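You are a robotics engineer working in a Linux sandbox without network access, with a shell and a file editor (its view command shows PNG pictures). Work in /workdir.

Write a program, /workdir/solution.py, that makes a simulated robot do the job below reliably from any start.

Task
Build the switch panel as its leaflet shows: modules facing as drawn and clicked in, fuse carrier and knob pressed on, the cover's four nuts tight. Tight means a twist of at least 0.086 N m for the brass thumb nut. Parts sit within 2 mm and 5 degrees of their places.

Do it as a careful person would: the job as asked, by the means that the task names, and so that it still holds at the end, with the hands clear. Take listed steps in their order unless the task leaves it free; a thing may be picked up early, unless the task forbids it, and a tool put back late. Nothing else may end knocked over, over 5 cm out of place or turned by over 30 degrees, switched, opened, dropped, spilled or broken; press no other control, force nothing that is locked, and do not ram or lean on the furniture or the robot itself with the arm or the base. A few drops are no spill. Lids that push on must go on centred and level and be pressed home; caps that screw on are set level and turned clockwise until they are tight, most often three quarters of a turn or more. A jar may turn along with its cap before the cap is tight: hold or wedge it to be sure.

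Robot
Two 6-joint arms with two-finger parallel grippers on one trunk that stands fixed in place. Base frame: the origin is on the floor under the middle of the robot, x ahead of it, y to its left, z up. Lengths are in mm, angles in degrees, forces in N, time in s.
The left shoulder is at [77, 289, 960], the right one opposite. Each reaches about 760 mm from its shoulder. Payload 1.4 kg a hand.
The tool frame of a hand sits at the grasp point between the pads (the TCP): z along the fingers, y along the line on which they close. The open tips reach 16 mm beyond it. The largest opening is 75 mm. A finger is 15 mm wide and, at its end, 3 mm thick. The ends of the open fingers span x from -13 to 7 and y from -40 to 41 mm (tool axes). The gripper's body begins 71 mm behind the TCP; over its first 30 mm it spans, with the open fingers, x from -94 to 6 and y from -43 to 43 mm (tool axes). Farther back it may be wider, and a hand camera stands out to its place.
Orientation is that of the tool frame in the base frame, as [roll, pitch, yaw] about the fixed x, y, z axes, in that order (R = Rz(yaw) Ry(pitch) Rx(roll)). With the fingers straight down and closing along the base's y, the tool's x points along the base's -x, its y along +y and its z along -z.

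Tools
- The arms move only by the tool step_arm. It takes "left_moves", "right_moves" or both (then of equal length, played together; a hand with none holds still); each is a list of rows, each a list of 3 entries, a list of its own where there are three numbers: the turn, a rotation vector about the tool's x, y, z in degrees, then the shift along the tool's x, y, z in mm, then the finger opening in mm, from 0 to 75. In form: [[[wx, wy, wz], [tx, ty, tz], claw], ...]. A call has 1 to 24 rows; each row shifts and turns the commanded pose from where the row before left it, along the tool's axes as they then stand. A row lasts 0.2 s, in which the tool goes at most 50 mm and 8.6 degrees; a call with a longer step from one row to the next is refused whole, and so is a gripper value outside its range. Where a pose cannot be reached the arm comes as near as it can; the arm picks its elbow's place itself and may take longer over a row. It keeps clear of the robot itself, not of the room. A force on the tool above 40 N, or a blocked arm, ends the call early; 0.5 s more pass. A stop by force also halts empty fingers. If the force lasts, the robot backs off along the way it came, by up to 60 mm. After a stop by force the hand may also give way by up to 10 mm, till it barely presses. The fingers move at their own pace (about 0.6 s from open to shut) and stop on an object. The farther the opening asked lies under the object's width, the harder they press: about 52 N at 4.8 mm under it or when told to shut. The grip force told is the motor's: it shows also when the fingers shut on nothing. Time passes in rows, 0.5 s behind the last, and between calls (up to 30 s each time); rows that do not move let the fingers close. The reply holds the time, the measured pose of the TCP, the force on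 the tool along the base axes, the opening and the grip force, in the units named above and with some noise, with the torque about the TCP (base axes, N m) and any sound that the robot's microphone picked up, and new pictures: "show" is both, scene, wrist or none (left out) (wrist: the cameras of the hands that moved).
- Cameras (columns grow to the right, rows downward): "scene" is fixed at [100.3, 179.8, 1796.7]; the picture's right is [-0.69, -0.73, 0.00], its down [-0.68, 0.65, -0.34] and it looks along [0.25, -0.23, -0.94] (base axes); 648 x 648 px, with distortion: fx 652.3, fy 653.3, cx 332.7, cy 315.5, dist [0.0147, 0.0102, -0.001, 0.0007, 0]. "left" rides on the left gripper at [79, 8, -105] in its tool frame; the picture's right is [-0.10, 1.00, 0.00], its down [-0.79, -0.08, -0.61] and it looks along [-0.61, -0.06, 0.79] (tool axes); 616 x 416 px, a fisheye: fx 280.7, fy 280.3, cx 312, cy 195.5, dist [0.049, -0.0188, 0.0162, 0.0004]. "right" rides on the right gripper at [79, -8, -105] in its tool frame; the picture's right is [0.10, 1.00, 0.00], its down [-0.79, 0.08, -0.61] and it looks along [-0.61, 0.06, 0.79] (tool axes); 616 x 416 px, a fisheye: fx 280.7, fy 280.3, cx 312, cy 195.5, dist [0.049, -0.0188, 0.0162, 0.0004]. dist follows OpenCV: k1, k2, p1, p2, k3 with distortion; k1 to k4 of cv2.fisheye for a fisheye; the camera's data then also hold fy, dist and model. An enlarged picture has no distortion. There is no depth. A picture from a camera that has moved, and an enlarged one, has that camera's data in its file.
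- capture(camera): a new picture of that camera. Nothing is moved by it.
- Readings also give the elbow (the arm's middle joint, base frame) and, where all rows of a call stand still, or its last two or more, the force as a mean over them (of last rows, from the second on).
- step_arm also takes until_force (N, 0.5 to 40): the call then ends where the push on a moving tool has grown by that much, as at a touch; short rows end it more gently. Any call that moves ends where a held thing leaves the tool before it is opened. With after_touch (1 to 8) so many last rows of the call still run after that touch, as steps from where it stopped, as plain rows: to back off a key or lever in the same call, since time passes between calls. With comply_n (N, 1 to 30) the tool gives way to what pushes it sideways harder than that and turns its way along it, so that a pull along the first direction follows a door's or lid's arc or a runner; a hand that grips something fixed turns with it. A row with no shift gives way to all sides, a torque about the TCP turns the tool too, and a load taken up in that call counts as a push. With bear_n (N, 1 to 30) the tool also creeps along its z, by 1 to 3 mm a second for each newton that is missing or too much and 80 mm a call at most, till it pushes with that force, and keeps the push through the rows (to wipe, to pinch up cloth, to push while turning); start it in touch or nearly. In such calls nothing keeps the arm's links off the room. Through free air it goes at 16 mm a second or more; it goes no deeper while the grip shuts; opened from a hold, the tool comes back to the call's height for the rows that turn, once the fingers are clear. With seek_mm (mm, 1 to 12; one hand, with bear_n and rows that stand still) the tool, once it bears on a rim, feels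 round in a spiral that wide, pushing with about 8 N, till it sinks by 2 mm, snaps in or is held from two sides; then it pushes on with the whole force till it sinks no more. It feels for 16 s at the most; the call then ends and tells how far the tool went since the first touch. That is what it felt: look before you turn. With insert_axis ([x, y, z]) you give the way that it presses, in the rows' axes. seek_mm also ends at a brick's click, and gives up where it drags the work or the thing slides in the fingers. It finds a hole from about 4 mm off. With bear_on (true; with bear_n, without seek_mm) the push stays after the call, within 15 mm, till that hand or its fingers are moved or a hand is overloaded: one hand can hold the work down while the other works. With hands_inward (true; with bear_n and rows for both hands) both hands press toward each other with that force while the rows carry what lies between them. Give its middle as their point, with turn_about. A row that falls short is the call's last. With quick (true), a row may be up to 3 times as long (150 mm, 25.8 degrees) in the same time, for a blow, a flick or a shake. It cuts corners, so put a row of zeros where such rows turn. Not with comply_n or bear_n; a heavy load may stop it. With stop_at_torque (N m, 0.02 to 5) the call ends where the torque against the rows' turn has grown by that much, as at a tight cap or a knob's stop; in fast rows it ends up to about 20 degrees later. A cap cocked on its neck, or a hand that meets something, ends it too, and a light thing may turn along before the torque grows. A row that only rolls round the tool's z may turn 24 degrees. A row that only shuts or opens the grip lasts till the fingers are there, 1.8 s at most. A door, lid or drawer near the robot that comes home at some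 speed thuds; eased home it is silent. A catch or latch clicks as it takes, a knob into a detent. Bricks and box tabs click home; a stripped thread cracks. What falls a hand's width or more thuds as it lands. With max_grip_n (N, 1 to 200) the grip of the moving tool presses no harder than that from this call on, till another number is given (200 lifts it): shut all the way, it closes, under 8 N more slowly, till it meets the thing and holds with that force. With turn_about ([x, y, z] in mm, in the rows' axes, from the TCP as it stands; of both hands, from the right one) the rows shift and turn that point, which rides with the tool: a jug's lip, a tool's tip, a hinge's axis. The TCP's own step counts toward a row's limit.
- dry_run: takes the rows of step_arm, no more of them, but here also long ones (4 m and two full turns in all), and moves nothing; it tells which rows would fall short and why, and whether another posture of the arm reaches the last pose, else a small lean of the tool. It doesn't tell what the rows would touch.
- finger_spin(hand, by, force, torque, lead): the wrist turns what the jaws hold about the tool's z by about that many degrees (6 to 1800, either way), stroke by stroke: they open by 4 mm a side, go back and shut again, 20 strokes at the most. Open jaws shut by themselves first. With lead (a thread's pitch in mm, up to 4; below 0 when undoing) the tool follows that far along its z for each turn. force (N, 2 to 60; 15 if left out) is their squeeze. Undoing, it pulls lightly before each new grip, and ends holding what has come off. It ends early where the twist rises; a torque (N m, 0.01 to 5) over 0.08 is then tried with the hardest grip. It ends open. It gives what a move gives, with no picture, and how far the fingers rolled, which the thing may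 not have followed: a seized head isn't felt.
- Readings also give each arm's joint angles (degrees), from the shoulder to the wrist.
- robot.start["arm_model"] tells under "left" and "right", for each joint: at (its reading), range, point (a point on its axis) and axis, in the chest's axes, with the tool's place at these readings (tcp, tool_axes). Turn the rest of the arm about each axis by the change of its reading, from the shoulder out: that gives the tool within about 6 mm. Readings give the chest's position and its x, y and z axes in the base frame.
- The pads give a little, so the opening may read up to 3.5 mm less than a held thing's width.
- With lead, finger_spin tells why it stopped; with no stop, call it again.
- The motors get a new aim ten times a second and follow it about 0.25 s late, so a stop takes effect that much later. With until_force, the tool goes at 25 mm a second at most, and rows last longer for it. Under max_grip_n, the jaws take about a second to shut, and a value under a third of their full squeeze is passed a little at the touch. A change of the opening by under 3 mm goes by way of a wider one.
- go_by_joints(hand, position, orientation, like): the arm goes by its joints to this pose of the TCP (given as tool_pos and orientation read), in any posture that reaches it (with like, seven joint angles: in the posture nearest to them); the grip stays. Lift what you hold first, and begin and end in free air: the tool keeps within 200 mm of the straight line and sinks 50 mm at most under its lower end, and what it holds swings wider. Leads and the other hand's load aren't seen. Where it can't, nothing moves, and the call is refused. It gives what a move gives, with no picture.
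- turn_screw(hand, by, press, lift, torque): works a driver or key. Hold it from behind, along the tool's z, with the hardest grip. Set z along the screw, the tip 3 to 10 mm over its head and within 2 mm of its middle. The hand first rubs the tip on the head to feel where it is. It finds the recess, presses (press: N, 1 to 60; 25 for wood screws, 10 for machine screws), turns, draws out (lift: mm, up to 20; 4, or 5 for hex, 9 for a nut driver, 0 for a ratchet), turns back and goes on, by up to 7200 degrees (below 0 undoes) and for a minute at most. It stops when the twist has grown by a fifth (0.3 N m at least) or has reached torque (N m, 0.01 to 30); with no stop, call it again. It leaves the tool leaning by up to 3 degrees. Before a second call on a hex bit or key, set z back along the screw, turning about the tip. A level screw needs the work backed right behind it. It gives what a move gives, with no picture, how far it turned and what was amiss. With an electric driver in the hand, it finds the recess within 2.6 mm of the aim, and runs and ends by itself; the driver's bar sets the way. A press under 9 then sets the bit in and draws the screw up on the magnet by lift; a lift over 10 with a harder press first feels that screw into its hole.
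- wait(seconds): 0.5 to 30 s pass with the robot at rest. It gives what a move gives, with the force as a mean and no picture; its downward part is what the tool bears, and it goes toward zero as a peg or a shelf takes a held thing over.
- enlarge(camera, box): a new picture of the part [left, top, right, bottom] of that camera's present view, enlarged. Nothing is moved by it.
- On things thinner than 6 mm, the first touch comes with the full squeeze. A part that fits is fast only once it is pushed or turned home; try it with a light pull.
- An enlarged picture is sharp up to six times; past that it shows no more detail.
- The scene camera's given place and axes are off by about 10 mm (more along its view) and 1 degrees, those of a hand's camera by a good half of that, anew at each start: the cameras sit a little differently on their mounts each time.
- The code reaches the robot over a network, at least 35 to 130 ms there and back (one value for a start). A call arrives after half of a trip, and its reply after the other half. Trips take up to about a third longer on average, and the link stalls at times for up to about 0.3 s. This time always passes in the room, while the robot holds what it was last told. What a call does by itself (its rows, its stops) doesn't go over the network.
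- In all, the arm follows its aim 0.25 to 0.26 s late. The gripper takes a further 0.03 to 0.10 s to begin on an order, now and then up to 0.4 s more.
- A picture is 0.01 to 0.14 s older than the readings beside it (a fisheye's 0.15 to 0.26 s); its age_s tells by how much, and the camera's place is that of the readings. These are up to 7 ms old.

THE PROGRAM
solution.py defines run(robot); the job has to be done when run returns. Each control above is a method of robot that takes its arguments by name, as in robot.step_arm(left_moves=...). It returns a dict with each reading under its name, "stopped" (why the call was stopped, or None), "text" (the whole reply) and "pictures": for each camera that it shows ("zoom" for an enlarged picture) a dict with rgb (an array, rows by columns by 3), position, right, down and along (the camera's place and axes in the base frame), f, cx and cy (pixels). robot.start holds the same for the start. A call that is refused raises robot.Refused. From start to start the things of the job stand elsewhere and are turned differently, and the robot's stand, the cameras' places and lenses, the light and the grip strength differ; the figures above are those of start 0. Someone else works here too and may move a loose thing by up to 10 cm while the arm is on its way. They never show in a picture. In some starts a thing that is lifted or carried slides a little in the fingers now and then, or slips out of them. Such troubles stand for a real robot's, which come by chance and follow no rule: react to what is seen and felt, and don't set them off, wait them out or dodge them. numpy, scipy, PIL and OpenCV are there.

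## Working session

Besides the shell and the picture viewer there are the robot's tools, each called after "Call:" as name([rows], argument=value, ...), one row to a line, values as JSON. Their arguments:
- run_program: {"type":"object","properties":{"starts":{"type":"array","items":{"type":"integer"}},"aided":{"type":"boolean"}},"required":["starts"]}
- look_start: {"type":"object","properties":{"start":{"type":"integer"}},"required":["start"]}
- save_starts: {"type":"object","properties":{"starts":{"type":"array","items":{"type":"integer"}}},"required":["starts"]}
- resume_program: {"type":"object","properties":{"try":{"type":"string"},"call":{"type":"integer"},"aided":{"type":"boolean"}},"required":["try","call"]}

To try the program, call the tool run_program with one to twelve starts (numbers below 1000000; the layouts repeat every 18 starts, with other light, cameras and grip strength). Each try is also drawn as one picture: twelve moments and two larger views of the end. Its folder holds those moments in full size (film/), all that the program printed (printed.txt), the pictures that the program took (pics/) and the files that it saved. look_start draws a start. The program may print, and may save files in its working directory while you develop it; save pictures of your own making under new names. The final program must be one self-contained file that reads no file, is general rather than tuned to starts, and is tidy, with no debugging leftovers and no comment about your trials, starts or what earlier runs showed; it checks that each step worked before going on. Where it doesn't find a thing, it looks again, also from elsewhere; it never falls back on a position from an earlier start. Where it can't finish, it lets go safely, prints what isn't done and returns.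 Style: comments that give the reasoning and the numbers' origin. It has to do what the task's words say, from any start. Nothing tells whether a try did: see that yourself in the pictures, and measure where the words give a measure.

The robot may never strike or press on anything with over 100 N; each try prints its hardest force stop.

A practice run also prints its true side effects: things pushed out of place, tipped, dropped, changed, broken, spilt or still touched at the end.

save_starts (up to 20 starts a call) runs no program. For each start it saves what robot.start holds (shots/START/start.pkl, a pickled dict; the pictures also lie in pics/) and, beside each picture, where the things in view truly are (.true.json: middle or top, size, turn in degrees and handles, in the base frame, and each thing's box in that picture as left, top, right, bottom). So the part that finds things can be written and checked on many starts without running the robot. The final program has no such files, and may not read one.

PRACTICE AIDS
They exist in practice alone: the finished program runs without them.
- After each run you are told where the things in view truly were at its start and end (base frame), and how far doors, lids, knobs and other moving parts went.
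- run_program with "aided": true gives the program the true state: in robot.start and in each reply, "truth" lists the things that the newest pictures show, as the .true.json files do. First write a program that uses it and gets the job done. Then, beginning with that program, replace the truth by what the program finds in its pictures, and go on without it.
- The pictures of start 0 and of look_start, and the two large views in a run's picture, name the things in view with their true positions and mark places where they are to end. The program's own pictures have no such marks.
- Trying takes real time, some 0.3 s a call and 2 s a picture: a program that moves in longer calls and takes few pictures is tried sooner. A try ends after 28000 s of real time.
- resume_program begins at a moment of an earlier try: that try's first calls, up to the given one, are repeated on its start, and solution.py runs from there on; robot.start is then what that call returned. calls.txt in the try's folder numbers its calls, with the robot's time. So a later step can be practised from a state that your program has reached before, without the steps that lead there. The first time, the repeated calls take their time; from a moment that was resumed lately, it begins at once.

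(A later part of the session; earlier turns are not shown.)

Call:
run_program(starts=[120,72,73,74,75,76,77,79,80,85,87,89], aided=true)

```text
start 120: the program ran to its end; ended at 3663 s after 2761 calls; force stops 0; side effects: none; picture: runs/042_start120/film.png
truly, at the start (base frame, mm): yellow switch panel base middle [470.0, 37.0, 770.0], turned -90.0 degrees; brown cover plate middle [524.0, 373.0, 754.0], turned -4.0 degrees; grey fuse base middle [381.0, -432.0, 755.0], turned 83.0 degrees; red pilot lamp module middle [422.0, -140.0, 756.0], turned 73.0 degrees; rocker switch middle [628.0, -359.0, 758.0], turned -73.0 degrees; rocker switch middle [670.0, -214.0, 758.0], turned 71.0 degrees; rocker switch middle [538.0, -209.0, 758.0], turned 83.0 degrees; rocker switch middle [556.0, -411.0, 758.0], turned -90.0 degrees; dimmer module middle [332.0, -92.0, 760.0], turned -12.0 degrees; black usb module middle [361.0, -360.0, 755.0], turned 29.0 degrees; three-pin socket module middle [398.0, -216.0, 755.0], turned 66.0 degrees; three-pin socket module middle [334.0, -9.0, 755.0], turned 40.0 degrees; three-pin socket module middle [509.0, -334.0, 755.0], turned -20.0 degrees; blue fuse carrier middle [468.0, -191.0, 751.0], turned -14.0 degrees; black dimmer knob middle [548.0, -139.0, 747.0], turned -42.0 degrees; brass thumb nut middle [360.0, 188.0, 747.0], turned 119.0 degrees
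truly, at the end (base frame, mm): yellow switch panel base middle [451.0, 38.0, 770.0], turned -88.0 degrees; brown cover plate middle [452.0, 30.0, 790.0], turned -88.0 degrees; grey fuse base middle [485.0, 111.0, 783.0], turned 92.0 degrees; red pilot lamp module middle [486.0, 88.0, 784.0], turned 92.0 degrees; rocker switch middle [488.0, 43.0, 786.0], turned -87.0 degrees; rocker switch middle [489.0, -2.0, 786.0], turned -89.0 degrees; rocker switch middle [489.0, 21.0, 786.0], turned -87.0 degrees; rocker switch middle [487.0, 66.0, 786.0], turned -88.0 degrees; dimmer module middle [491.0, -35.0, 788.0], turned -89.0 degrees; black usb module middle [412.0, 97.0, 783.0], turned -88.0 degrees; three-pin socket module middle [417.0, -38.0, 783.0], turned -88.0 degrees; three-pin socket module middle [415.0, 7.0, 783.0], turned -88.0 degrees; three-pin socket module middle [413.0, 52.0, 783.0], turned -88.0 degrees; blue fuse carrier middle [468.0, -191.0, 751.0], turned -14.0 degrees; black dimmer knob middle [548.0, -139.0, 747.0], turned -42.0 degrees; brass thumb nut middle [360.0, 188.0, 747.0], turned 119.0 degrees

start 72: the program ran to its end; ended at 2967 s after 2032 calls; force stops 0; side effects: none; picture: runs/042_start72/film.png
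truly, at the start (base frame, mm): yellow switch panel base middle [477.0, 38.0, 770.0], turned 89.0 degrees; brown cover plate middle [479.0, 373.0, 754.0], turned 0.0 degrees; grey fuse base middle [690.0, -334.0, 755.0], turned 104.0 degrees; red pilot lamp module middle [471.0, -365.0, 756.0], turned 126.0 degrees; rocker switch middle [544.0, -285.0, 758.0], turned -129.0 degrees; rocker switch middle [555.0, -346.0, 758.0], turned -73.0 degrees; rocker switch middle [327.0, -401.0, 758.0], turned 132.0 degrees; rocker switch middle [542.0, -425.0, 758.0], turned 5.0 degrees; dimmer module middle [385.0, -161.0, 760.0], turned -120.0 degrees; black usb module middle [440.0, -268.0, 755.0], turned -83.0 degrees; three-pin socket module middle [391.0, -337.0, 755.0], turned -3.0 degrees; three-pin socket module middle [455.0, -157.0, 755.0], turned -85.0 degrees; three-pin socket module middle [552.0, -196.0, 755.0], turned 133.0 degrees; blue fuse carrier middle [672.0, -219.0, 751.0], turned -129.0 degrees; black dimmer knob middle [651.0, -399.0, 747.0], turned 45.0 degrees; brass thumb nut middle [359.0, 255.0, 747.0], turned -101.0 degrees
truly, at the end (base frame, mm): yellow switch panel base middle [475.0, 39.0, 770.0], turned 90.0 degrees; brown cover plate middle [474.0, 46.0, 790.0], turned -90.0 degrees; grey fuse base middle [438.0, -33.0, 783.0], turned 91.0 degrees; red pilot lamp module middle [437.0, -10.0, 784.0], turned 90.0 degrees; rocker switch middle [438.0, 80.0, 786.0], turned 90.0 degrees; rocker switch middle [438.0, 35.0, 786.0], turned 90.0 degrees; rocker switch middle [438.0, 57.0, 786.0], turned 89.0 degrees; rocker switch middle [438.0, 12.0, 786.0], turned 90.0 degrees; dimmer module middle [438.0, 114.0, 788.0], turned 90.0 degrees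; black usb module middle [512.0, -21.0, 783.0], turned 90.0 degrees; three-pin socket module middle [512.0, 24.0, 783.0], turned 90.0 degrees; three-pin socket module middle [512.0, 114.0, 783.0], turned 90.0 degrees; three-pin socket module middle [512.0, 69.0, 783.0], turned 90.0 degrees; blue fuse carrier middle [438.0, -33.0, 800.0], turned -89.0 degrees; black dimmer knob middle [438.0, 114.0, 806.0], turned 119.0 degrees; brass thumb nut middle [408.0, 165.0, 799.0], turned -47.0 degrees

start 73: the program ran to its end; ended at 2785 s after 1874 calls; force stops 0; side effects: none; picture: runs/042_start73/film.png
truly, at the start (base frame, mm): yellow switch panel base middle [431.0, 89.0, 770.0], turned -91.0 degrees; brown cover plate middle [434.0, 424.0, 754.0], turned 1.0 degrees; grey fuse base middle [582.0, -168.0, 755.0], turned -105.0 degrees; red pilot lamp module middle [306.0, -23.0, 756.0], turned 155.0 degrees; rocker switch middle [475.0, -343.0, 758.0], turned -60.0 degrees; rocker switch middle [426.0, -146.0, 758.0], turned 64.0 degrees; rocker switch middle [638.0, -177.0, 758.0], turned -180.0 degrees; rocker switch middle [608.0, -234.0, 758.0], turned -82.0 degrees; dimmer module middle [336.0, -155.0, 760.0], turned 82.0 degrees; black usb module middle [371.0, -337.0, 755.0], turned -72.0 degrees; three-pin socket module middle [312.0, -252.0, 755.0], turned 72.0 degrees; three-pin socket module middle [409.0, -215.0, 755.0], turned -52.0 degrees; three-pin socket module middle [515.0, -212.0, 755.0], turned -87.0 degrees; blue fuse carrier middle [587.0, -277.0, 751.0], turned -109.0 degrees; black dimmer knob middle [443.0, -279.0, 747.0], turned 177.0 degrees; brass thumb nut middle [275.0, 40.0, 747.0], turned -34.0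 degrees
truly, at the end (base frame, mm): yellow switch panel base middle [430.0, 89.0, 770.0], turned -91.0 degrees; brown cover plate middle [431.0, 83.0, 790.0], turned -90.0 degrees; grey fuse base middle [468.0, 160.0, 783.0], turned -91.0 degrees; red pilot lamp module middle [468.0, 138.0, 784.0], turned -91.0 degrees; rocker switch middle [468.0, 93.0, 786.0], turned -91.0 degrees; rocker switch middle [467.0, 70.0, 786.0], turned -91.0 degrees; rocker switch middle [467.0, 48.0, 786.0], turned -91.0 degrees; rocker switch middle [468.0, 115.0, 786.0], turned -91.0 degrees; dimmer module middle [466.0, 14.0, 788.0], turned -91.0 degrees; black usb module middle [395.0, 150.0, 783.0], turned -91.0 degrees; three-pin socket module middle [392.0, 15.0, 783.0], turned -91.0 degrees; three-pin socket module middle [393.0, 60.0, 783.0], turned -91.0 degrees; three-pin socket module middle [394.0, 105.0, 783.0], turned -91.0 degrees; blue fuse carrier middle [468.0, 160.0, 800.0], turned -93.0 degrees; black dimmer knob middle [466.0, 14.0, 806.0], turned -137.0 degrees; brass thumb nut middle [494.0, -38.0, 799.0], turned -94.0 degrees

start 74: the program ran to its end; ended at 2850 s after 1857 calls; force stops 0; side effects: none; picture: runs/042_start74/film.png
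truly, at the start (base frame, mm): yellow switch panel base middle [370.0, 56.0, 770.0], turned -88.0 degrees; brown cover plate middle [481.0, 348.0, 754.0], turned 3.0 degrees; grey fuse base middle [599.0, -365.0, 755.0], turned 44.0 degrees; red pilot lamp module middle [442.0, -312.0, 756.0], turned 75.0 degrees; rocker switch middle [372.0, -252.0, 758.0], turned -85.0 degrees; rocker switch middle [311.0, -391.0, 758.0], turned -7.0 degrees; rocker switch middle [595.0, -310.0, 758.0], turned -89.0 degrees; rocker switch middle [426.0, -385.0, 758.0], turned 96.0 degrees; dimmer module middle [370.0, -327.0, 760.0], turned -18.0 degrees; black usb module middle [525.0, -298.0, 755.0], turned -134.0 degrees; three-pin socket module middle [290.0, -215.0, 755.0], turned -95.0 degrees; three-pin socket module middle [291.0, -321.0, 755.0], turned -120.0 degrees; three-pin socket module middle [401.0, -190.0, 755.0], turned -60.0 degrees; blue fuse carrier middle [574.0, -220.0, 751.0], turned -35.0 degrees; black dimmer knob middle [369.0, -424.0, 747.0], turned 85.0 degrees; brass thumb nut middle [246.0, -36.0, 747.0], turned -44.0 degrees
truly, at the end (base frame, mm): yellow switch panel base middle [369.0, 56.0, 770.0], turned -89.0 degrees; brown cover plate middle [368.0, 50.0, 790.0], turned -89.0 degrees; grey fuse base middle [404.0, 128.0, 783.0], turned 92.0 degrees; red pilot lamp module middle [405.0, 106.0, 784.0], turned 91.0 degrees; rocker switch middle [405.0, 83.0, 786.0], turned -89.0 degrees; rocker switch middle [406.0, 38.0, 786.0], turned -89.0 degrees; rocker switch middle [407.0, 16.0, 786.0], turned -89.0 degrees; rocker switch middle [406.0, 61.0, 786.0], turned -89.0 degrees; dimmer module middle [407.0, -18.0, 788.0], turned -89.0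 degrees; black usb module middle [331.0, 116.0, 783.0], turned -89.0 degrees; three-pin socket module middle [332.0, 26.0, 783.0], turned -89.0 degrees; three-pin socket module middle [332.0, 71.0, 783.0], turned -89.0 degrees; three-pin socket module middle [333.0, -19.0, 783.0], turned -89.0 degrees; blue fuse carrier middle [404.0, 128.0, 800.0], turned -88.0 degrees; black dimmer knob middle [407.0, -18.0, 806.0], turned 79.0 degrees; brass thumb nut middle [301.0, 167.0, 799.0], turned 72.0 degrees

start 75: the program ran to its end; ended at 3241 s after 2128 calls; force stops 0; side effects: none; picture: runs/042_start75/film.png
truly, at the start (base frame, mm): yellow switch panel base middle [504.0, 4.0, 770.0], turned -85.0 degrees; brown cover plate middle [545.0, 320.0, 754.0], turned 0.0 degrees; grey fuse base middle [517.0, -285.0, 755.0], turned -54.0 degrees; red pilot lamp module middle [405.0, -389.0, 756.0], turned 49.0 degrees; rocker switch middle [486.0, -451.0, 758.0], turned 142.0 degrees; rocker switch middle [657.0, -259.0, 758.0], turned -85.0 degrees; rocker switch middle [579.0, -436.0, 758.0], turned -97.0 degrees; rocker switch middle [620.0, -320.0, 758.0], turned 69.0 degrees; dimmer module middle [653.0, -403.0, 760.0], turned -96.0 degrees; black usb module middle [478.0, -370.0, 755.0], turned -176.0 degrees; three-pin socket module middle [405.0, -239.0, 755.0], turned -3.0 degrees; three-pin socket module middle [554.0, -350.0, 755.0], turned -173.0 degrees; three-pin socket module middle [538.0, -211.0, 755.0], turned -75.0 degrees; blue fuse carrier middle [728.0, -386.0, 751.0], turned 74.0 degrees; black dimmer knob middle [603.0, -484.0, 747.0], turned 171.0 degrees; brass thumb nut middle [382.0, 35.0, 747.0], turned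 80.0 degrees
truly, at the end (base frame, mm): yellow switch panel base middle [502.0, 4.0, 770.0], turned -85.0 degrees; brown cover plate middle [502.0, -3.0, 790.0], turned -84.0 degrees; grey fuse base middle [532.0, 79.0, 783.0], turned -85.0 degrees; red pilot lamp module middle [534.0, 57.0, 784.0], turned 95.0 degrees; rocker switch middle [536.0, 34.0, 786.0], turned -85.0 degrees; rocker switch middle [542.0, -33.0, 786.0], turned -85.0 degrees; rocker switch middle [538.0, 12.0, 786.0], turned -84.0 degrees; rocker switch middle [540.0, -11.0, 786.0], turned -85.0 degrees; dimmer module middle [545.0, -67.0, 788.0], turned -85.0 degrees; black usb module middle [459.0, 61.0, 783.0], turned -85.0 degrees; three-pin socket module middle [468.0, -29.0, 783.0], turned -85.0 degrees; three-pin socket module middle [472.0, -73.0, 783.0], turned -85.0 degrees; three-pin socket module middle [464.0, 16.0, 783.0], turned -85.0 degrees; blue fuse carrier middle [532.0, 79.0, 800.0], turned 96.0 degrees; black dimmer knob middle [545.0, -67.0, 806.0], turned -156.0 degrees; brass thumb nut middle [579.0, -115.0, 799.0], turned -33.0 degrees

start 76: the program ran to its end; ended at 2294 s after 1581 calls; force stops 1, the hardest at 40 N; side effects: none; picture: runs/042_start76/film.png
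truly, at the start (base frame, mm): yellow switch panel base middle [529.0, 35.0, 770.0], turned -92.0 degrees; brown cover plate middle [582.0, 362.0, 754.0], turned 2.0 degrees; grey fuse base middle [761.0, -255.0, 755.0], turned -64.0 degrees; red pilot lamp module middle [533.0, -167.0, 756.0], turned 169.0 degrees; rocker switch middle [498.0, -436.0, 758.0], turned -86.0 degrees; rocker switch middle [743.0, -438.0, 758.0], turned -50.0 degrees; rocker switch middle [419.0, -274.0, 758.0], turned -95.0 degrees; rocker switch middle [628.0, -363.0, 758.0], turned 68.0 degrees; dimmer module middle [496.0, -272.0, 760.0], turned 44.0 degrees; black usb module middle [668.0, -233.0, 755.0], turned 72.0 degrees; three-pin socket module middle [406.0, -208.0, 755.0], turned -2.0 degrees; three-pin socket module middle [386.0, -404.0, 755.0], turned 81.0 degrees; three-pin socket module middle [744.0, -332.0, 755.0], turned -102.0 degrees; blue fuse carrier middle [553.0, -376.0, 751.0], turned -36.0 degrees; black dimmer knob middle [604.0, -186.0, 747.0], turned -137.0 degrees; brass thumb nut middle [487.0, 230.0, 747.0], turned 160.0 degrees
truly, at the end (base frame, mm): yellow switch panel base middle [529.0, 35.0, 770.0], turned -92.0 degrees; brown cover plate middle [582.0, 362.0, 754.0], turned 2.0 degrees; grey fuse base middle [489.0, -51.0, 783.0], turned -92.0 degrees; red pilot lamp module middle [490.0, -28.0, 784.0], turned 88.0 degrees; rocker switch middle [491.0, -6.0, 786.0], turned 88.0 degrees; rocker switch middle [493.0, 62.0, 786.0], turned 88.0 degrees; rocker switch middle [491.0, 40.0, 786.0], turned 88.0 degrees; rocker switch middle [491.0, 16.0, 786.0], turned 88.0 degrees; dimmer module middle [493.0, 96.0, 788.0], turned 88.0 degrees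; black usb module middle [564.0, -41.0, 783.0], turned 89.0 degrees; three-pin socket module middle [401.0, -222.0, 755.0], turned -61.0 degrees; three-pin socket module middle [479.0, -172.0, 755.0], turned 119.0 degrees; three-pin socket module middle [744.0, -332.0, 755.0], turned -102.0 degrees; blue fuse carrier middle [553.0, -376.0, 751.0], turned -36.0 degrees; black dimmer knob middle [601.0, -188.0, 747.0], turned -137.0 degrees; brass thumb nut middle [487.0, 230.0, 747.0], turned 160.0 degrees

start 77: the program ran to its end; ended at 2959 s after 1895 calls; force stops 0; side effects: none; picture: runs/042_start77/film.png
truly, at the start (base frame, mm): yellow switch panel base middle [401.0, -19.0, 770.0], turned 109.0 degrees; brown cover plate middle [476.0, 309.0, 754.0], turned -1.0 degrees; grey fuse base middle [508.0, -430.0, 755.0], turned -20.0 degrees; red pilot lamp module middle [324.0, -460.0, 756.0], turned 49.0 degrees; rocker switch middle [371.0, -371.0, 758.0], turned 153.0 degrees; rocker switch middle [443.0, -424.0, 758.0], turned 5.0 degrees; rocker switch middle [568.0, -273.0, 758.0], turned -15.0 degrees; rocker switch middle [519.0, -324.0, 758.0], turned 167.0 degrees; dimmer module middle [387.0, -289.0, 760.0], turned 44.0 degrees; black usb module middle [304.0, -315.0, 755.0], turned 7.0 degrees; three-pin socket module middle [296.0, -240.0, 755.0], turned -143.0 degrees; three-pin socket module middle [302.0, -392.0, 755.0], turned -69.0 degrees; three-pin socket module middle [638.0, -276.0, 755.0], turned 102.0 degrees; blue fuse carrier middle [637.0, -391.0, 751.0], turned -10.0 degrees; black dimmer knob middle [447.0, -253.0, 747.0], turned 0.0 degrees; brass thumb nut middle [343.0, 174.0, 747.0], turned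 -47.0 degrees
truly, at the end (base frame, mm): yellow switch panel base middle [400.0, -18.0, 770.0], turned 109.0 degrees; brown cover plate middle [396.0, -10.0, 790.0], turned -71.0 degrees; grey fuse base middle [387.0, -98.0, 783.0], turned 109.0 degrees; red pilot lamp module middle [380.0, -76.0, 784.0], turned 109.0 degrees; rocker switch middle [366.0, -34.0, 786.0], turned 109.0 degrees; rocker switch middle [373.0, -55.0, 786.0], turned 109.0 degrees; rocker switch middle [351.0, 9.0, 786.0], turned 109.0 degrees; rocker switch middle [359.0, -12.0, 786.0], turned 109.0 degrees; dimmer module middle [341.0, 41.0, 788.0], turned 109.0 degrees; black usb module middle [454.0, -63.0, 783.0], turned 109.0 degrees; three-pin socket module middle [425.0, 22.0, 783.0], turned 108.0 degrees; three-pin socket module middle [440.0, -20.0, 783.0], turned 109.0 degrees; three-pin socket module middle [411.0, 65.0, 783.0], turned 109.0 degrees; blue fuse carrier middle [387.0, -98.0, 800.0], turned 108.0 degrees; black dimmer knob middle [341.0, 41.0, 806.0], turned 35.0 degrees; brass thumb nut middle [498.0, -102.0, 799.0], turned -56.0 degrees

start 79: the program ran to its end; ended at 3383 s after 2276 calls; force stops 0; side effects: none; picture: runs/042_start79/film.png
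truly, at the start (base frame, mm): yellow switch panel base middle [530.0, 24.0, 770.0], turned -91.0 degrees; brown cover plate middle [621.0, 373.0, 754.0], turned -1.0 degrees; grey fuse base middle [633.0, -330.0, 755.0], turned 177.0 degrees; red pilot lamp module middle [392.0, -192.0, 756.0], turned -89.0 degrees; rocker switch middle [492.0, -348.0, 758.0], turned -179.0 degrees; rocker switch middle [698.0, -231.0, 758.0], turned -30.0 degrees; rocker switch middle [576.0, -218.0, 758.0], turned 163.0 degrees; rocker switch middle [582.0, -404.0, 758.0], turned 180.0 degrees; dimmer module middle [493.0, -167.0, 760.0], turned 90.0 degrees; black usb module middle [390.0, -55.0, 755.0], turned 177.0 degrees; three-pin socket module middle [426.0, -413.0, 755.0], turned 55.0 degrees; three-pin socket module middle [510.0, -268.0, 755.0], turned -139.0 degrees; three-pin socket module middle [701.0, -392.0, 755.0], turned 99.0 degrees; blue fuse carrier middle [691.0, -296.0, 751.0], turned -97.0 degrees; black dimmer knob middle [419.0, -328.0, 747.0], turned 58.0 degrees; brass thumb nut middle [383.0, 48.0, 747.0], turned 48.0 degrees
truly, at the end (base frame, mm): yellow switch panel base middle [529.0, 24.0, 770.0], turned -90.0 degrees; brown cover plate middle [530.0, 17.0, 790.0], turned -90.0 degrees; grey fuse base middle [566.0, 95.0, 783.0], turned -90.0 degrees; red pilot lamp module middle [567.0, 73.0, 785.0], turned -90.0 degrees; rocker switch middle [566.0, 50.0, 786.0], turned -91.0 degrees; rocker switch middle [566.0, -17.0, 786.0], turned -90.0 degrees; rocker switch middle [566.0, 28.0, 786.0], turned -91.0 degrees; rocker switch middle [566.0, 5.0, 786.0], turned -90.0 degrees; dimmer module middle [566.0, -51.0, 788.0], turned -90.0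 degrees; black usb module middle [493.0, 85.0, 783.0], turned -91.0 degrees; three-pin socket module middle [492.0, -5.0, 783.0], turned -91.0 degrees; three-pin socket module middle [492.0, 40.0, 783.0], turned -90.0 degrees; three-pin socket module middle [492.0, -50.0, 783.0], turned -91.0 degrees; blue fuse carrier middle [566.0, 95.0, 800.0], turned -89.0 degrees; black dimmer knob middle [566.0, -51.0, 806.0], turned 136.0 degrees; brass thumb nut middle [594.0, -102.0, 799.0], turned -37.0 degrees

start 80: the program ran to its end; ended at 2049 s after 1443 calls; force stops 2, the hardest at 40 N; side effects: sb cover on the floor; picture: runs/042_start80/film.png
truly, at the start (base frame, mm): yellow switch panel base middle [532.0, 40.0, 770.0], turned -92.0 degrees; brown cover plate middle [558.0, 365.0, 754.0], turned 1.0 degrees; grey fuse base middle [640.0, -210.0, 755.0], turned 88.0 degrees; red pilot lamp module middle [407.0, -419.0, 756.0], turned -82.0 degrees; rocker switch middle [458.0, -162.0, 758.0], turned -153.0 degrees; rocker switch middle [595.0, -390.0, 758.0], turned 140.0 degrees; rocker switch middle [554.0, -320.0, 758.0], turned -81.0 degrees; rocker switch middle [575.0, -263.0, 758.0], turned 15.0 degrees; dimmer module middle [398.0, -109.0, 760.0], turned -96.0 degrees; black usb module middle [391.0, -278.0, 755.0], turned -155.0 degrees; three-pin socket module middle [400.0, -39.0, 755.0], turned 178.0 degrees; three-pin socket module middle [476.0, -369.0, 755.0], turned 153.0 degrees; three-pin socket module middle [485.0, -257.0, 755.0], turned -3.0 degrees; blue fuse carrier middle [748.0, -369.0, 751.0], turned 64.0 degrees; black dimmer knob middle [741.0, -268.0, 747.0], turned -108.0 degrees; brass thumb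 nut middle [510.0, 217.0, 747.0], turned 140.0 degrees
truly, at the end (base frame, mm): yellow switch panel base middle [532.0, 40.0, 770.0], turned -92.0 degrees; brown cover plate middle [280.0, 309.0, 2.0], turned 5.0 degrees; grey fuse base middle [571.0, 110.0, 783.0], turned 88.0 degrees; red pilot lamp module middle [571.0, 88.0, 784.0], turned -92.0 degrees; rocker switch middle [570.0, 66.0, 786.0], turned -92.0 degrees; rocker switch middle [567.0, -2.0, 786.0], turned -93.0 degrees; rocker switch middle [569.0, 43.0, 786.0], turned -92.0 degrees; rocker switch middle [568.0, 21.0, 786.0], turned -92.0 degrees; dimmer module middle [566.0, -36.0, 788.0], turned -92.0 degrees; black usb module middle [497.0, 102.0, 783.0], turned -93.0 degrees; three-pin socket module middle [495.0, 57.0, 783.0], turned -92.0 degrees; three-pin socket module middle [492.0, -33.0, 783.0], turned -92.0 degrees; three-pin socket module middle [494.0, 12.0, 783.0], turned -93.0 degrees; blue fuse carrier middle [748.0, -369.0, 751.0], turned 64.0 degrees; black dimmer knob middle [741.0, -268.0, 747.0], turned -108.0 degrees; brass thumb nut middle [510.0, 217.0, 747.0], turned 140.0 degrees

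start 85: the program ran to its end; ended at 2542 s after 1725 calls; force stops 0; side effects: none; picture: runs/042_start85/film.png
truly, at the start (base frame, mm): yellow switch panel base middle [379.0, 17.0, 770.0], turned -89.0 degrees; brown cover plate middle [432.0, 364.0, 754.0], turned -2.0 degrees; grey fuse base middle [603.0, -264.0, 755.0], turned -173.0 degrees; red pilot lamp module middle [339.0, -420.0, 756.0], turned -118.0 degrees; rocker switch middle [570.0, -394.0, 758.0], turned -83.0 degrees; rocker switch middle [500.0, -324.0, 758.0], turned -86.0 degrees; rocker switch middle [485.0, -234.0, 758.0], turned -157.0 degrees; rocker switch middle [458.0, -367.0, 758.0], turned -101.0 degrees; dimmer module middle [333.0, -181.0, 760.0], turned -100.0 degrees; black usb module middle [275.0, -282.0, 755.0], turned -87.0 degrees; three-pin socket module middle [251.0, -210.0, 755.0], turned -3.0 degrees; three-pin socket module middle [295.0, -347.0, 755.0], turned -10.0 degrees; three-pin socket module middle [249.0, -122.0, 755.0], turned -85.0 degrees; blue fuse carrier middle [396.0, -181.0, 751.0], turned -121.0 degrees; black dimmer knob middle [340.0, -253.0, 747.0], turned -159.0 degrees; brass thumb nut middle [247.0, 39.0, 747.0], turned -12.0 degrees
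truly, at the end (base frame, mm): yellow switch panel base middle [377.0, 17.0, 770.0], turned -90.0 degrees; brown cover plate middle [377.0, 10.0, 790.0], turned -89.0 degrees; grey fuse base middle [413.0, 89.0, 783.0], turned -89.0 degrees; red pilot lamp module middle [413.0, 67.0, 784.0], turned -90.0 degrees; rocker switch middle [414.0, -23.0, 786.0], turned -90.0 degrees; rocker switch middle [414.0, 22.0, 786.0], turned -90.0 degrees; rocker switch middle [414.0, -1.0, 786.0], turned -90.0 degrees; rocker switch middle [414.0, 44.0, 786.0], turned -90.0 degrees; dimmer module middle [414.0, -57.0, 788.0], turned -90.0 degrees; black usb module middle [340.0, 78.0, 783.0], turned -90.0 degrees; three-pin socket module middle [340.0, -12.0, 783.0], turned -90.0 degrees; three-pin socket module middle [340.0, 33.0, 783.0], turned -90.0 degrees; three-pin socket module middle [340.0, -57.0, 783.0], turned -90.0 degrees; blue fuse carrier middle [413.0, 89.0, 800.0], turned -91.0 degrees; black dimmer knob middle [414.0, -57.0, 806.0], turned -165.0 degrees; brass thumb nut middle [310.0, 129.0, 799.0], turned 93.0 degrees

start 87: the program ran to its end; ended at 3357 s after 2302 calls; force stops 0; side effects: none; picture: runs/042_start87/film.png
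truly, at the start (base frame, mm): yellow switch panel base middle [520.0, 37.0, 770.0], turned -90.0 degrees; brown cover plate middle [536.0, 369.0, 754.0], turned -1.0 degrees; grey fuse base middle [540.0, -187.0, 755.0], turned 62.0 degrees; red pilot lamp module middle [649.0, -360.0, 756.0], turned -173.0 degrees; rocker switch middle [744.0, -335.0, 758.0], turned -23.0 degrees; rocker switch middle [642.0, -264.0, 758.0], turned 63.0 degrees; rocker switch middle [407.0, -344.0, 758.0], turned -106.0 degrees; rocker switch middle [575.0, -415.0, 758.0], turned 108.0 degrees; dimmer module middle [386.0, 6.0, 760.0], turned 163.0 degrees; black usb module middle [474.0, -187.0, 755.0], turned -83.0 degrees; three-pin socket module middle [433.0, -276.0, 755.0], turned -16.0 degrees; three-pin socket module middle [457.0, -405.0, 755.0], turned 175.0 degrees; three-pin socket module middle [393.0, -109.0, 755.0], turned 178.0 degrees; blue fuse carrier middle [551.0, -254.0, 751.0], turned 82.0 degrees; black dimmer knob middle [619.0, -158.0, 747.0], turned 94.0 degrees; brass thumb nut middle [434.0, 242.0, 747.0], turned 6.0 degrees
truly, at the end (base frame, mm): yellow switch panel base middle [514.0, 37.0, 770.0], turned -90.0 degrees; brown cover plate middle [515.0, 29.0, 790.0], turned -90.0 degrees; grey fuse base middle [551.0, 108.0, 783.0], turned 90.0 degrees; red pilot lamp module middle [551.0, 86.0, 784.0], turned -90.0 degrees; rocker switch middle [551.0, -4.0, 786.0], turned -90.0 degrees; rocker switch middle [551.0, 18.0, 786.0], turned -90.0 degrees; rocker switch middle [552.0, 63.0, 786.0], turned -90.0 degrees; rocker switch middle [551.0, 41.0, 786.0], turned -90.0 degrees; dimmer module middle [551.0, -38.0, 788.0], turned -90.0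 degrees; black usb module middle [478.0, 97.0, 783.0], turned -90.0 degrees; three-pin socket module middle [477.0, -38.0, 783.0], turned -91.0 degrees; three-pin socket module middle [477.0, 7.0, 783.0], turned -90.0 degrees; three-pin socket module middle [477.0, 52.0, 783.0], turned -90.0 degrees; blue fuse carrier middle [551.0, 108.0, 800.0], turned -90.0 degrees; black dimmer knob middle [551.0, -38.0, 806.0], turned 114.0 degrees; brass thumb nut middle [449.0, 149.0, 799.0], turned 68.0 degrees

start 89: the program ran to its end; ended at 3104 s after 2104 calls; force stops 0; side effects: none; picture: runs/042_start89/film.png
truly, at the start (base frame, mm): yellow switch panel base middle [370.0, 87.0, 770.0], turned -90.0 degrees; brown cover plate middle [393.0, 407.0, 754.0], turned 1.0 degrees; grey fuse base middle [424.0, -208.0, 755.0], turned -10.0 degrees; red pilot lamp module middle [244.0, -24.0, 756.0], turned 127.0 degrees; rocker switch middle [603.0, -348.0, 758.0], turned 106.0 degrees; rocker switch middle [428.0, -363.0, 758.0], turned 64.0 degrees; rocker switch middle [442.0, -103.0, 758.0], turned 46.0 degrees; rocker switch middle [565.0, -166.0, 758.0], turned -76.0 degrees; dimmer module middle [365.0, -217.0, 760.0], turned -84.0 degrees; black usb module middle [251.0, -264.0, 755.0], turned 49.0 degrees; three-pin socket module middle [227.0, 66.0, 755.0], turned -7.0 degrees; three-pin socket module middle [323.0, -134.0, 755.0], turned 29.0 degrees; three-pin socket module middle [487.0, -275.0, 755.0], turned 31.0 degrees; blue fuse carrier middle [553.0, -295.0, 751.0], turned 147.0 degrees; black dimmer knob middle [615.0, -237.0, 747.0], turned -2.0 degrees; brass thumb nut middle [259.0, 216.0, 747.0], turned 5.0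 degrees
truly, at the end (base frame, mm): yellow switch panel base middle [372.0, 88.0, 770.0], turned -91.0 degrees; brown cover plate middle [371.0, 82.0, 790.0], turned -91.0 degrees; grey fuse base middle [410.0, 159.0, 783.0], turned 89.0 degrees; red pilot lamp module middle [410.0, 137.0, 785.0], turned -91.0 degrees; rocker switch middle [409.0, 69.0, 786.0], turned -91.0 degrees; rocker switch middle [410.0, 114.0, 786.0], turned -91.0 degrees; rocker switch middle [409.0, 92.0, 786.0], turned -91.0 degrees; rocker switch middle [408.0, 47.0, 786.0], turned -92.0 degrees; dimmer module middle [407.0, 13.0, 788.0], turned -91.0 degrees; black usb module middle [336.0, 150.0, 783.0], turned -91.0 degrees; three-pin socket module middle [334.0, 60.0, 783.0], turned -92.0 degrees; three-pin socket module middle [335.0, 105.0, 783.0], turned -91.0 degrees; three-pin socket module middle [333.0, 15.0, 783.0], turned -92.0 degrees; blue fuse carrier middle [410.0, 159.0, 800.0], turned 89.0 degrees; black dimmer knob middle [407.0, 13.0, 806.0], turned 118.0 degrees; brass thumb nut middle [440.0, 199.0, 799.0], turned 130.0 degrees
```

```bash
cd /workdir/dev; for s in 120 76 80; do ./sm 042_$s "TROUBLE|CRASH|END|GAP|SURVEY|limit|OUT OF" 170 | sed "s/^/$s /"; done; for s in 72 73 74 75 77 79 85 87 89; do ./sm 042_$s "TROUBLE|CRASH" 125 | sed "s/^/$s /"; done
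```

```text
120 551 c464 p139 SURVEY True 541 missing [] [295. 490.]
120 624 c532 p152 GAP True
120 1394 c1124 p290 TROUBLE the right arm was stopped: stopped in row 9 (right hand): the held thing left the tool; the commanded pose is now the measured one ['fit', 'set_in
120 2746 c2191 p594 OUT OF STEP [0.21 -2.46 -0.96 3.09 0.27 -0.05] time: 2987.4
120 2746 c2191 p594 TROUBLE the right arm fell short ['fit', 'fetch', 'pick', 'reach', 'slide', 'follow']
120 2991 c2466 p688 TROUBLE a pose is out of the left arm's reach ['fit', 'fetch', 'pick', 'reach', 'align', 'lower', 'reading']
120 3074 c2553 p719 TROUBLE the nut is not where it should be ['fit', 'fetch', 'pick', 'reach', 'sight']
120 3105 c2584 p728 TROUBLE the nut is not where it should be ['fit', 'fetch', 'pick', 'reach', 'align', 'sight']
120 3139 c2613 p737 TROUBLE the nut is not where it should be ['fit', 'fetch', 'pick', 'reach', 'sight']
120 3210 c2690 p763 TROUBLE the nut is not where it should be ['fit', 'fetch', 'pick', 'reach', 'sight']
120 3251 c2732 p776 TROUBLE the nut is not where it should be ['fit', 'fetch', 'pick', 'reach', 'align', 'sight']
120 3276 c2759 p784 TROUBLE the nut is not where it should be ['fit', 'fetch', 'pick', 'reach', 'sight']
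120 3278 c2761 p784 END 5 left 3663
76 272 c216 p67 SURVEY True 234 missing [] [345. 500.]
76 272 c216 p67 GAP True
76 645 c497 p130 TROUBLE the rocker is not where it should be ['fit', 'fetch', 'pick', 'sight']
76 656 c503 p131 TROUBLE the place for the rocker is not free ['recover', 'put_back', 'set_down']
76 712 c542 p141 TROUBLE the rocker is not where it should be ['fit', 'fetch', 'pick', 'reach', 'sight']
76 927 c694 p180 TROUBLE the place for the rocker is not free ['fit', 'fetch', 'set_down']
76 1095 c821 p209 TROUBLE the right arm was stopped: stopped in row 9 (right hand): the held thing left the tool; the commanded pose is now the measured one ['fit', 'set_in'
76 1234 c912 p231 OUT OF STEP [-0.46 -3.24 -1.13 2.52 3.49 4.19] time: 1275.7
76 1237 c915 p231 OUT OF STEP [0.68 4.79 1.64 -4.65 -1. -4.8 ] time: 1281.2
76 1237 c915 p231 TROUBLE the right arm fell short ['fit', 'fetch', 'set_down', 'let_go', 'slide', 'follow']
76 1407 c1041 p262 TROUBLE the socket does not go in ['fit', 'set_in']
76 1586 c1167 p293 TROUBLE the socket does not go in ['fit', 'set_in']
76 1699 c1254 p314 TROUBLE the socket does not go in ['fit', 'set_in']
76 1869 c1362 p339 TROUBLE the socket does not go in ['fit', 'set_in']
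76 1917 c1403 p348 TROUBLE a pose is out of the right arm's reach ['fit', 'set_in', 'bring', 'align', 'lower', 'reading']
76 1960 c1448 p358 TROUBLE a pose is out of the left arm's reach ['fit', 'set_in', 'travel', 'reading']
76 2038 c1514 p373 TROUBLE a pose is out of the left arm's reach ['fit', 'set_in', 'bring', 'align', 'lower', 'reading']
76 2076 c1554 p382 STOPPED wait stopped (left hand): the force on the tool passed its limit at 40 N (the readings are from after the stop); the commanded pose is now the mea
76 2081 c1557 p383 OUT OF STEP [-1.47 -5.34 4.07 -7.3 -2.8 -0.46] time: 2261.1
76 2081 c1557 p383 TROUBLE the left arm fell short ['fit', 'set_in', 'bring', 'align', 'lower', 'follow']
76 2102 c1581 p388 END 10 left 2294
80 273 c218 p64 SURVEY True 239 missing [] [340. 490.]
80 273 c218 p64 GAP True
80 294 c236 p67 TROUBLE a pose is out of the right arm's reach ['fit', 'fetch', 'set_down', 'travel', 'reading']
80 809 c627 p152 TROUBLE the rocker is not where it should be ['fit', 'set_in', 'bring', 'align', 'sight']
80 899 c687 p165 TROUBLE the rocker is not where it should be ['fit', 'set_in', 'bring', 'align', 'sight']
80 903 c689 p165 OUT OF STEP [0.23 -1.67 8.03 -5.28 0.21 0.33] time: 961.1
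80 958 c729 p173 STOPPED step_arm stopped in row 4 (left hand): the force on the tool passed its limit at 40 N (the readings are from after the stop); the commanded pose is 
80 958 c729 p173 TROUBLE the left arm was stopped: stopped in row 4 (left hand): the force on the tool passed its limit at 40 N (the readings are from after the stop); the c
80 1017 c772 p183 TROUBLE a pose is out of the left arm's reach ['fit', 'set_in', 'bring', 'align', 'lower', 'reading']
80 1074 c815 p192 STOPPED step_arm stopped in row 7 (left hand): the force on the tool passed its limit at 40 N (the readings are from after the stop); the commanded pose is
80 1074 c815 p192 TROUBLE the left arm was stopped: stopped in row 7 (left hand): the force on the tool passed its limit at 40 N (the readings are from after the stop); the 
80 1621 c1248 p291 TROUBLE the left arm was stopped: stopped in row 24 (left hand): the held thing left the tool; the commanded pose is now the measured one ['fit', 'set_in'
80 1838 c1441 p340 TROUBLE not found: cover ['fit', 'fetch', 'at_hand', 'search']
80 1840 c1443 p340 END 7 left 2049
75 422 c316 p82 TROUBLE the rocker is not where it should be ['fit', 'fetch', 'pick', 'reach', 'align', 'sight']
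75 752 c563 p139 TROUBLE the rocker is not where it should be ['fit', 'fetch', 'pick', 'sight']
75 1636 c1129 p245 TROUBLE the left arm fell short ['fit', 'fetch', 'pick', 'reach', 'travel', 'park', 'go', 'follow']
75 1665 c1156 p251 TROUBLE the right arm was stopped: stopped in row 9 (right hand): the held thing left the tool; the commanded
77 788 c577 p145 TROUBLE the socket is not where it should be ['fit', 'fetch', 'pick', 'reach', 'align', 'sight']
85 462 c330 p85 TROUBLE the rocker is not where it should be ['fit', 'fetch', 'pick', 'reach', 'sight']
87 525 c414 p106 TROUBLE the right arm fell short ['fit', 'press', 'slide', 'follow']
87 1650 c1211 p263 TROUBLE the left arm fell short ['fit', 'fetch', 'pick', 'reach', 'travel', 'park', 'go', 'follow']
87 3121 c2201 p409 TROUBLE the carrier is not where it should be ['fit', 'fetch', 'pick', 'reach', 'align', 'sight']
87 3147 c2233 p415 TROUBLE the carrier is not where it should be ['fit', 'fetch', 'pick', 'sight']
89 482 c368 p97 TROUBLE a pose is out of the right arm's reach ['fit', 'set_in', 'bring', 'align', 'lower', 'reading']
89 2989 c2002 p375 TROUBLE a pose is out of the right arm's reach ['fit', 'set_in', 'bring', 'align', 'lower', 'reading']
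```

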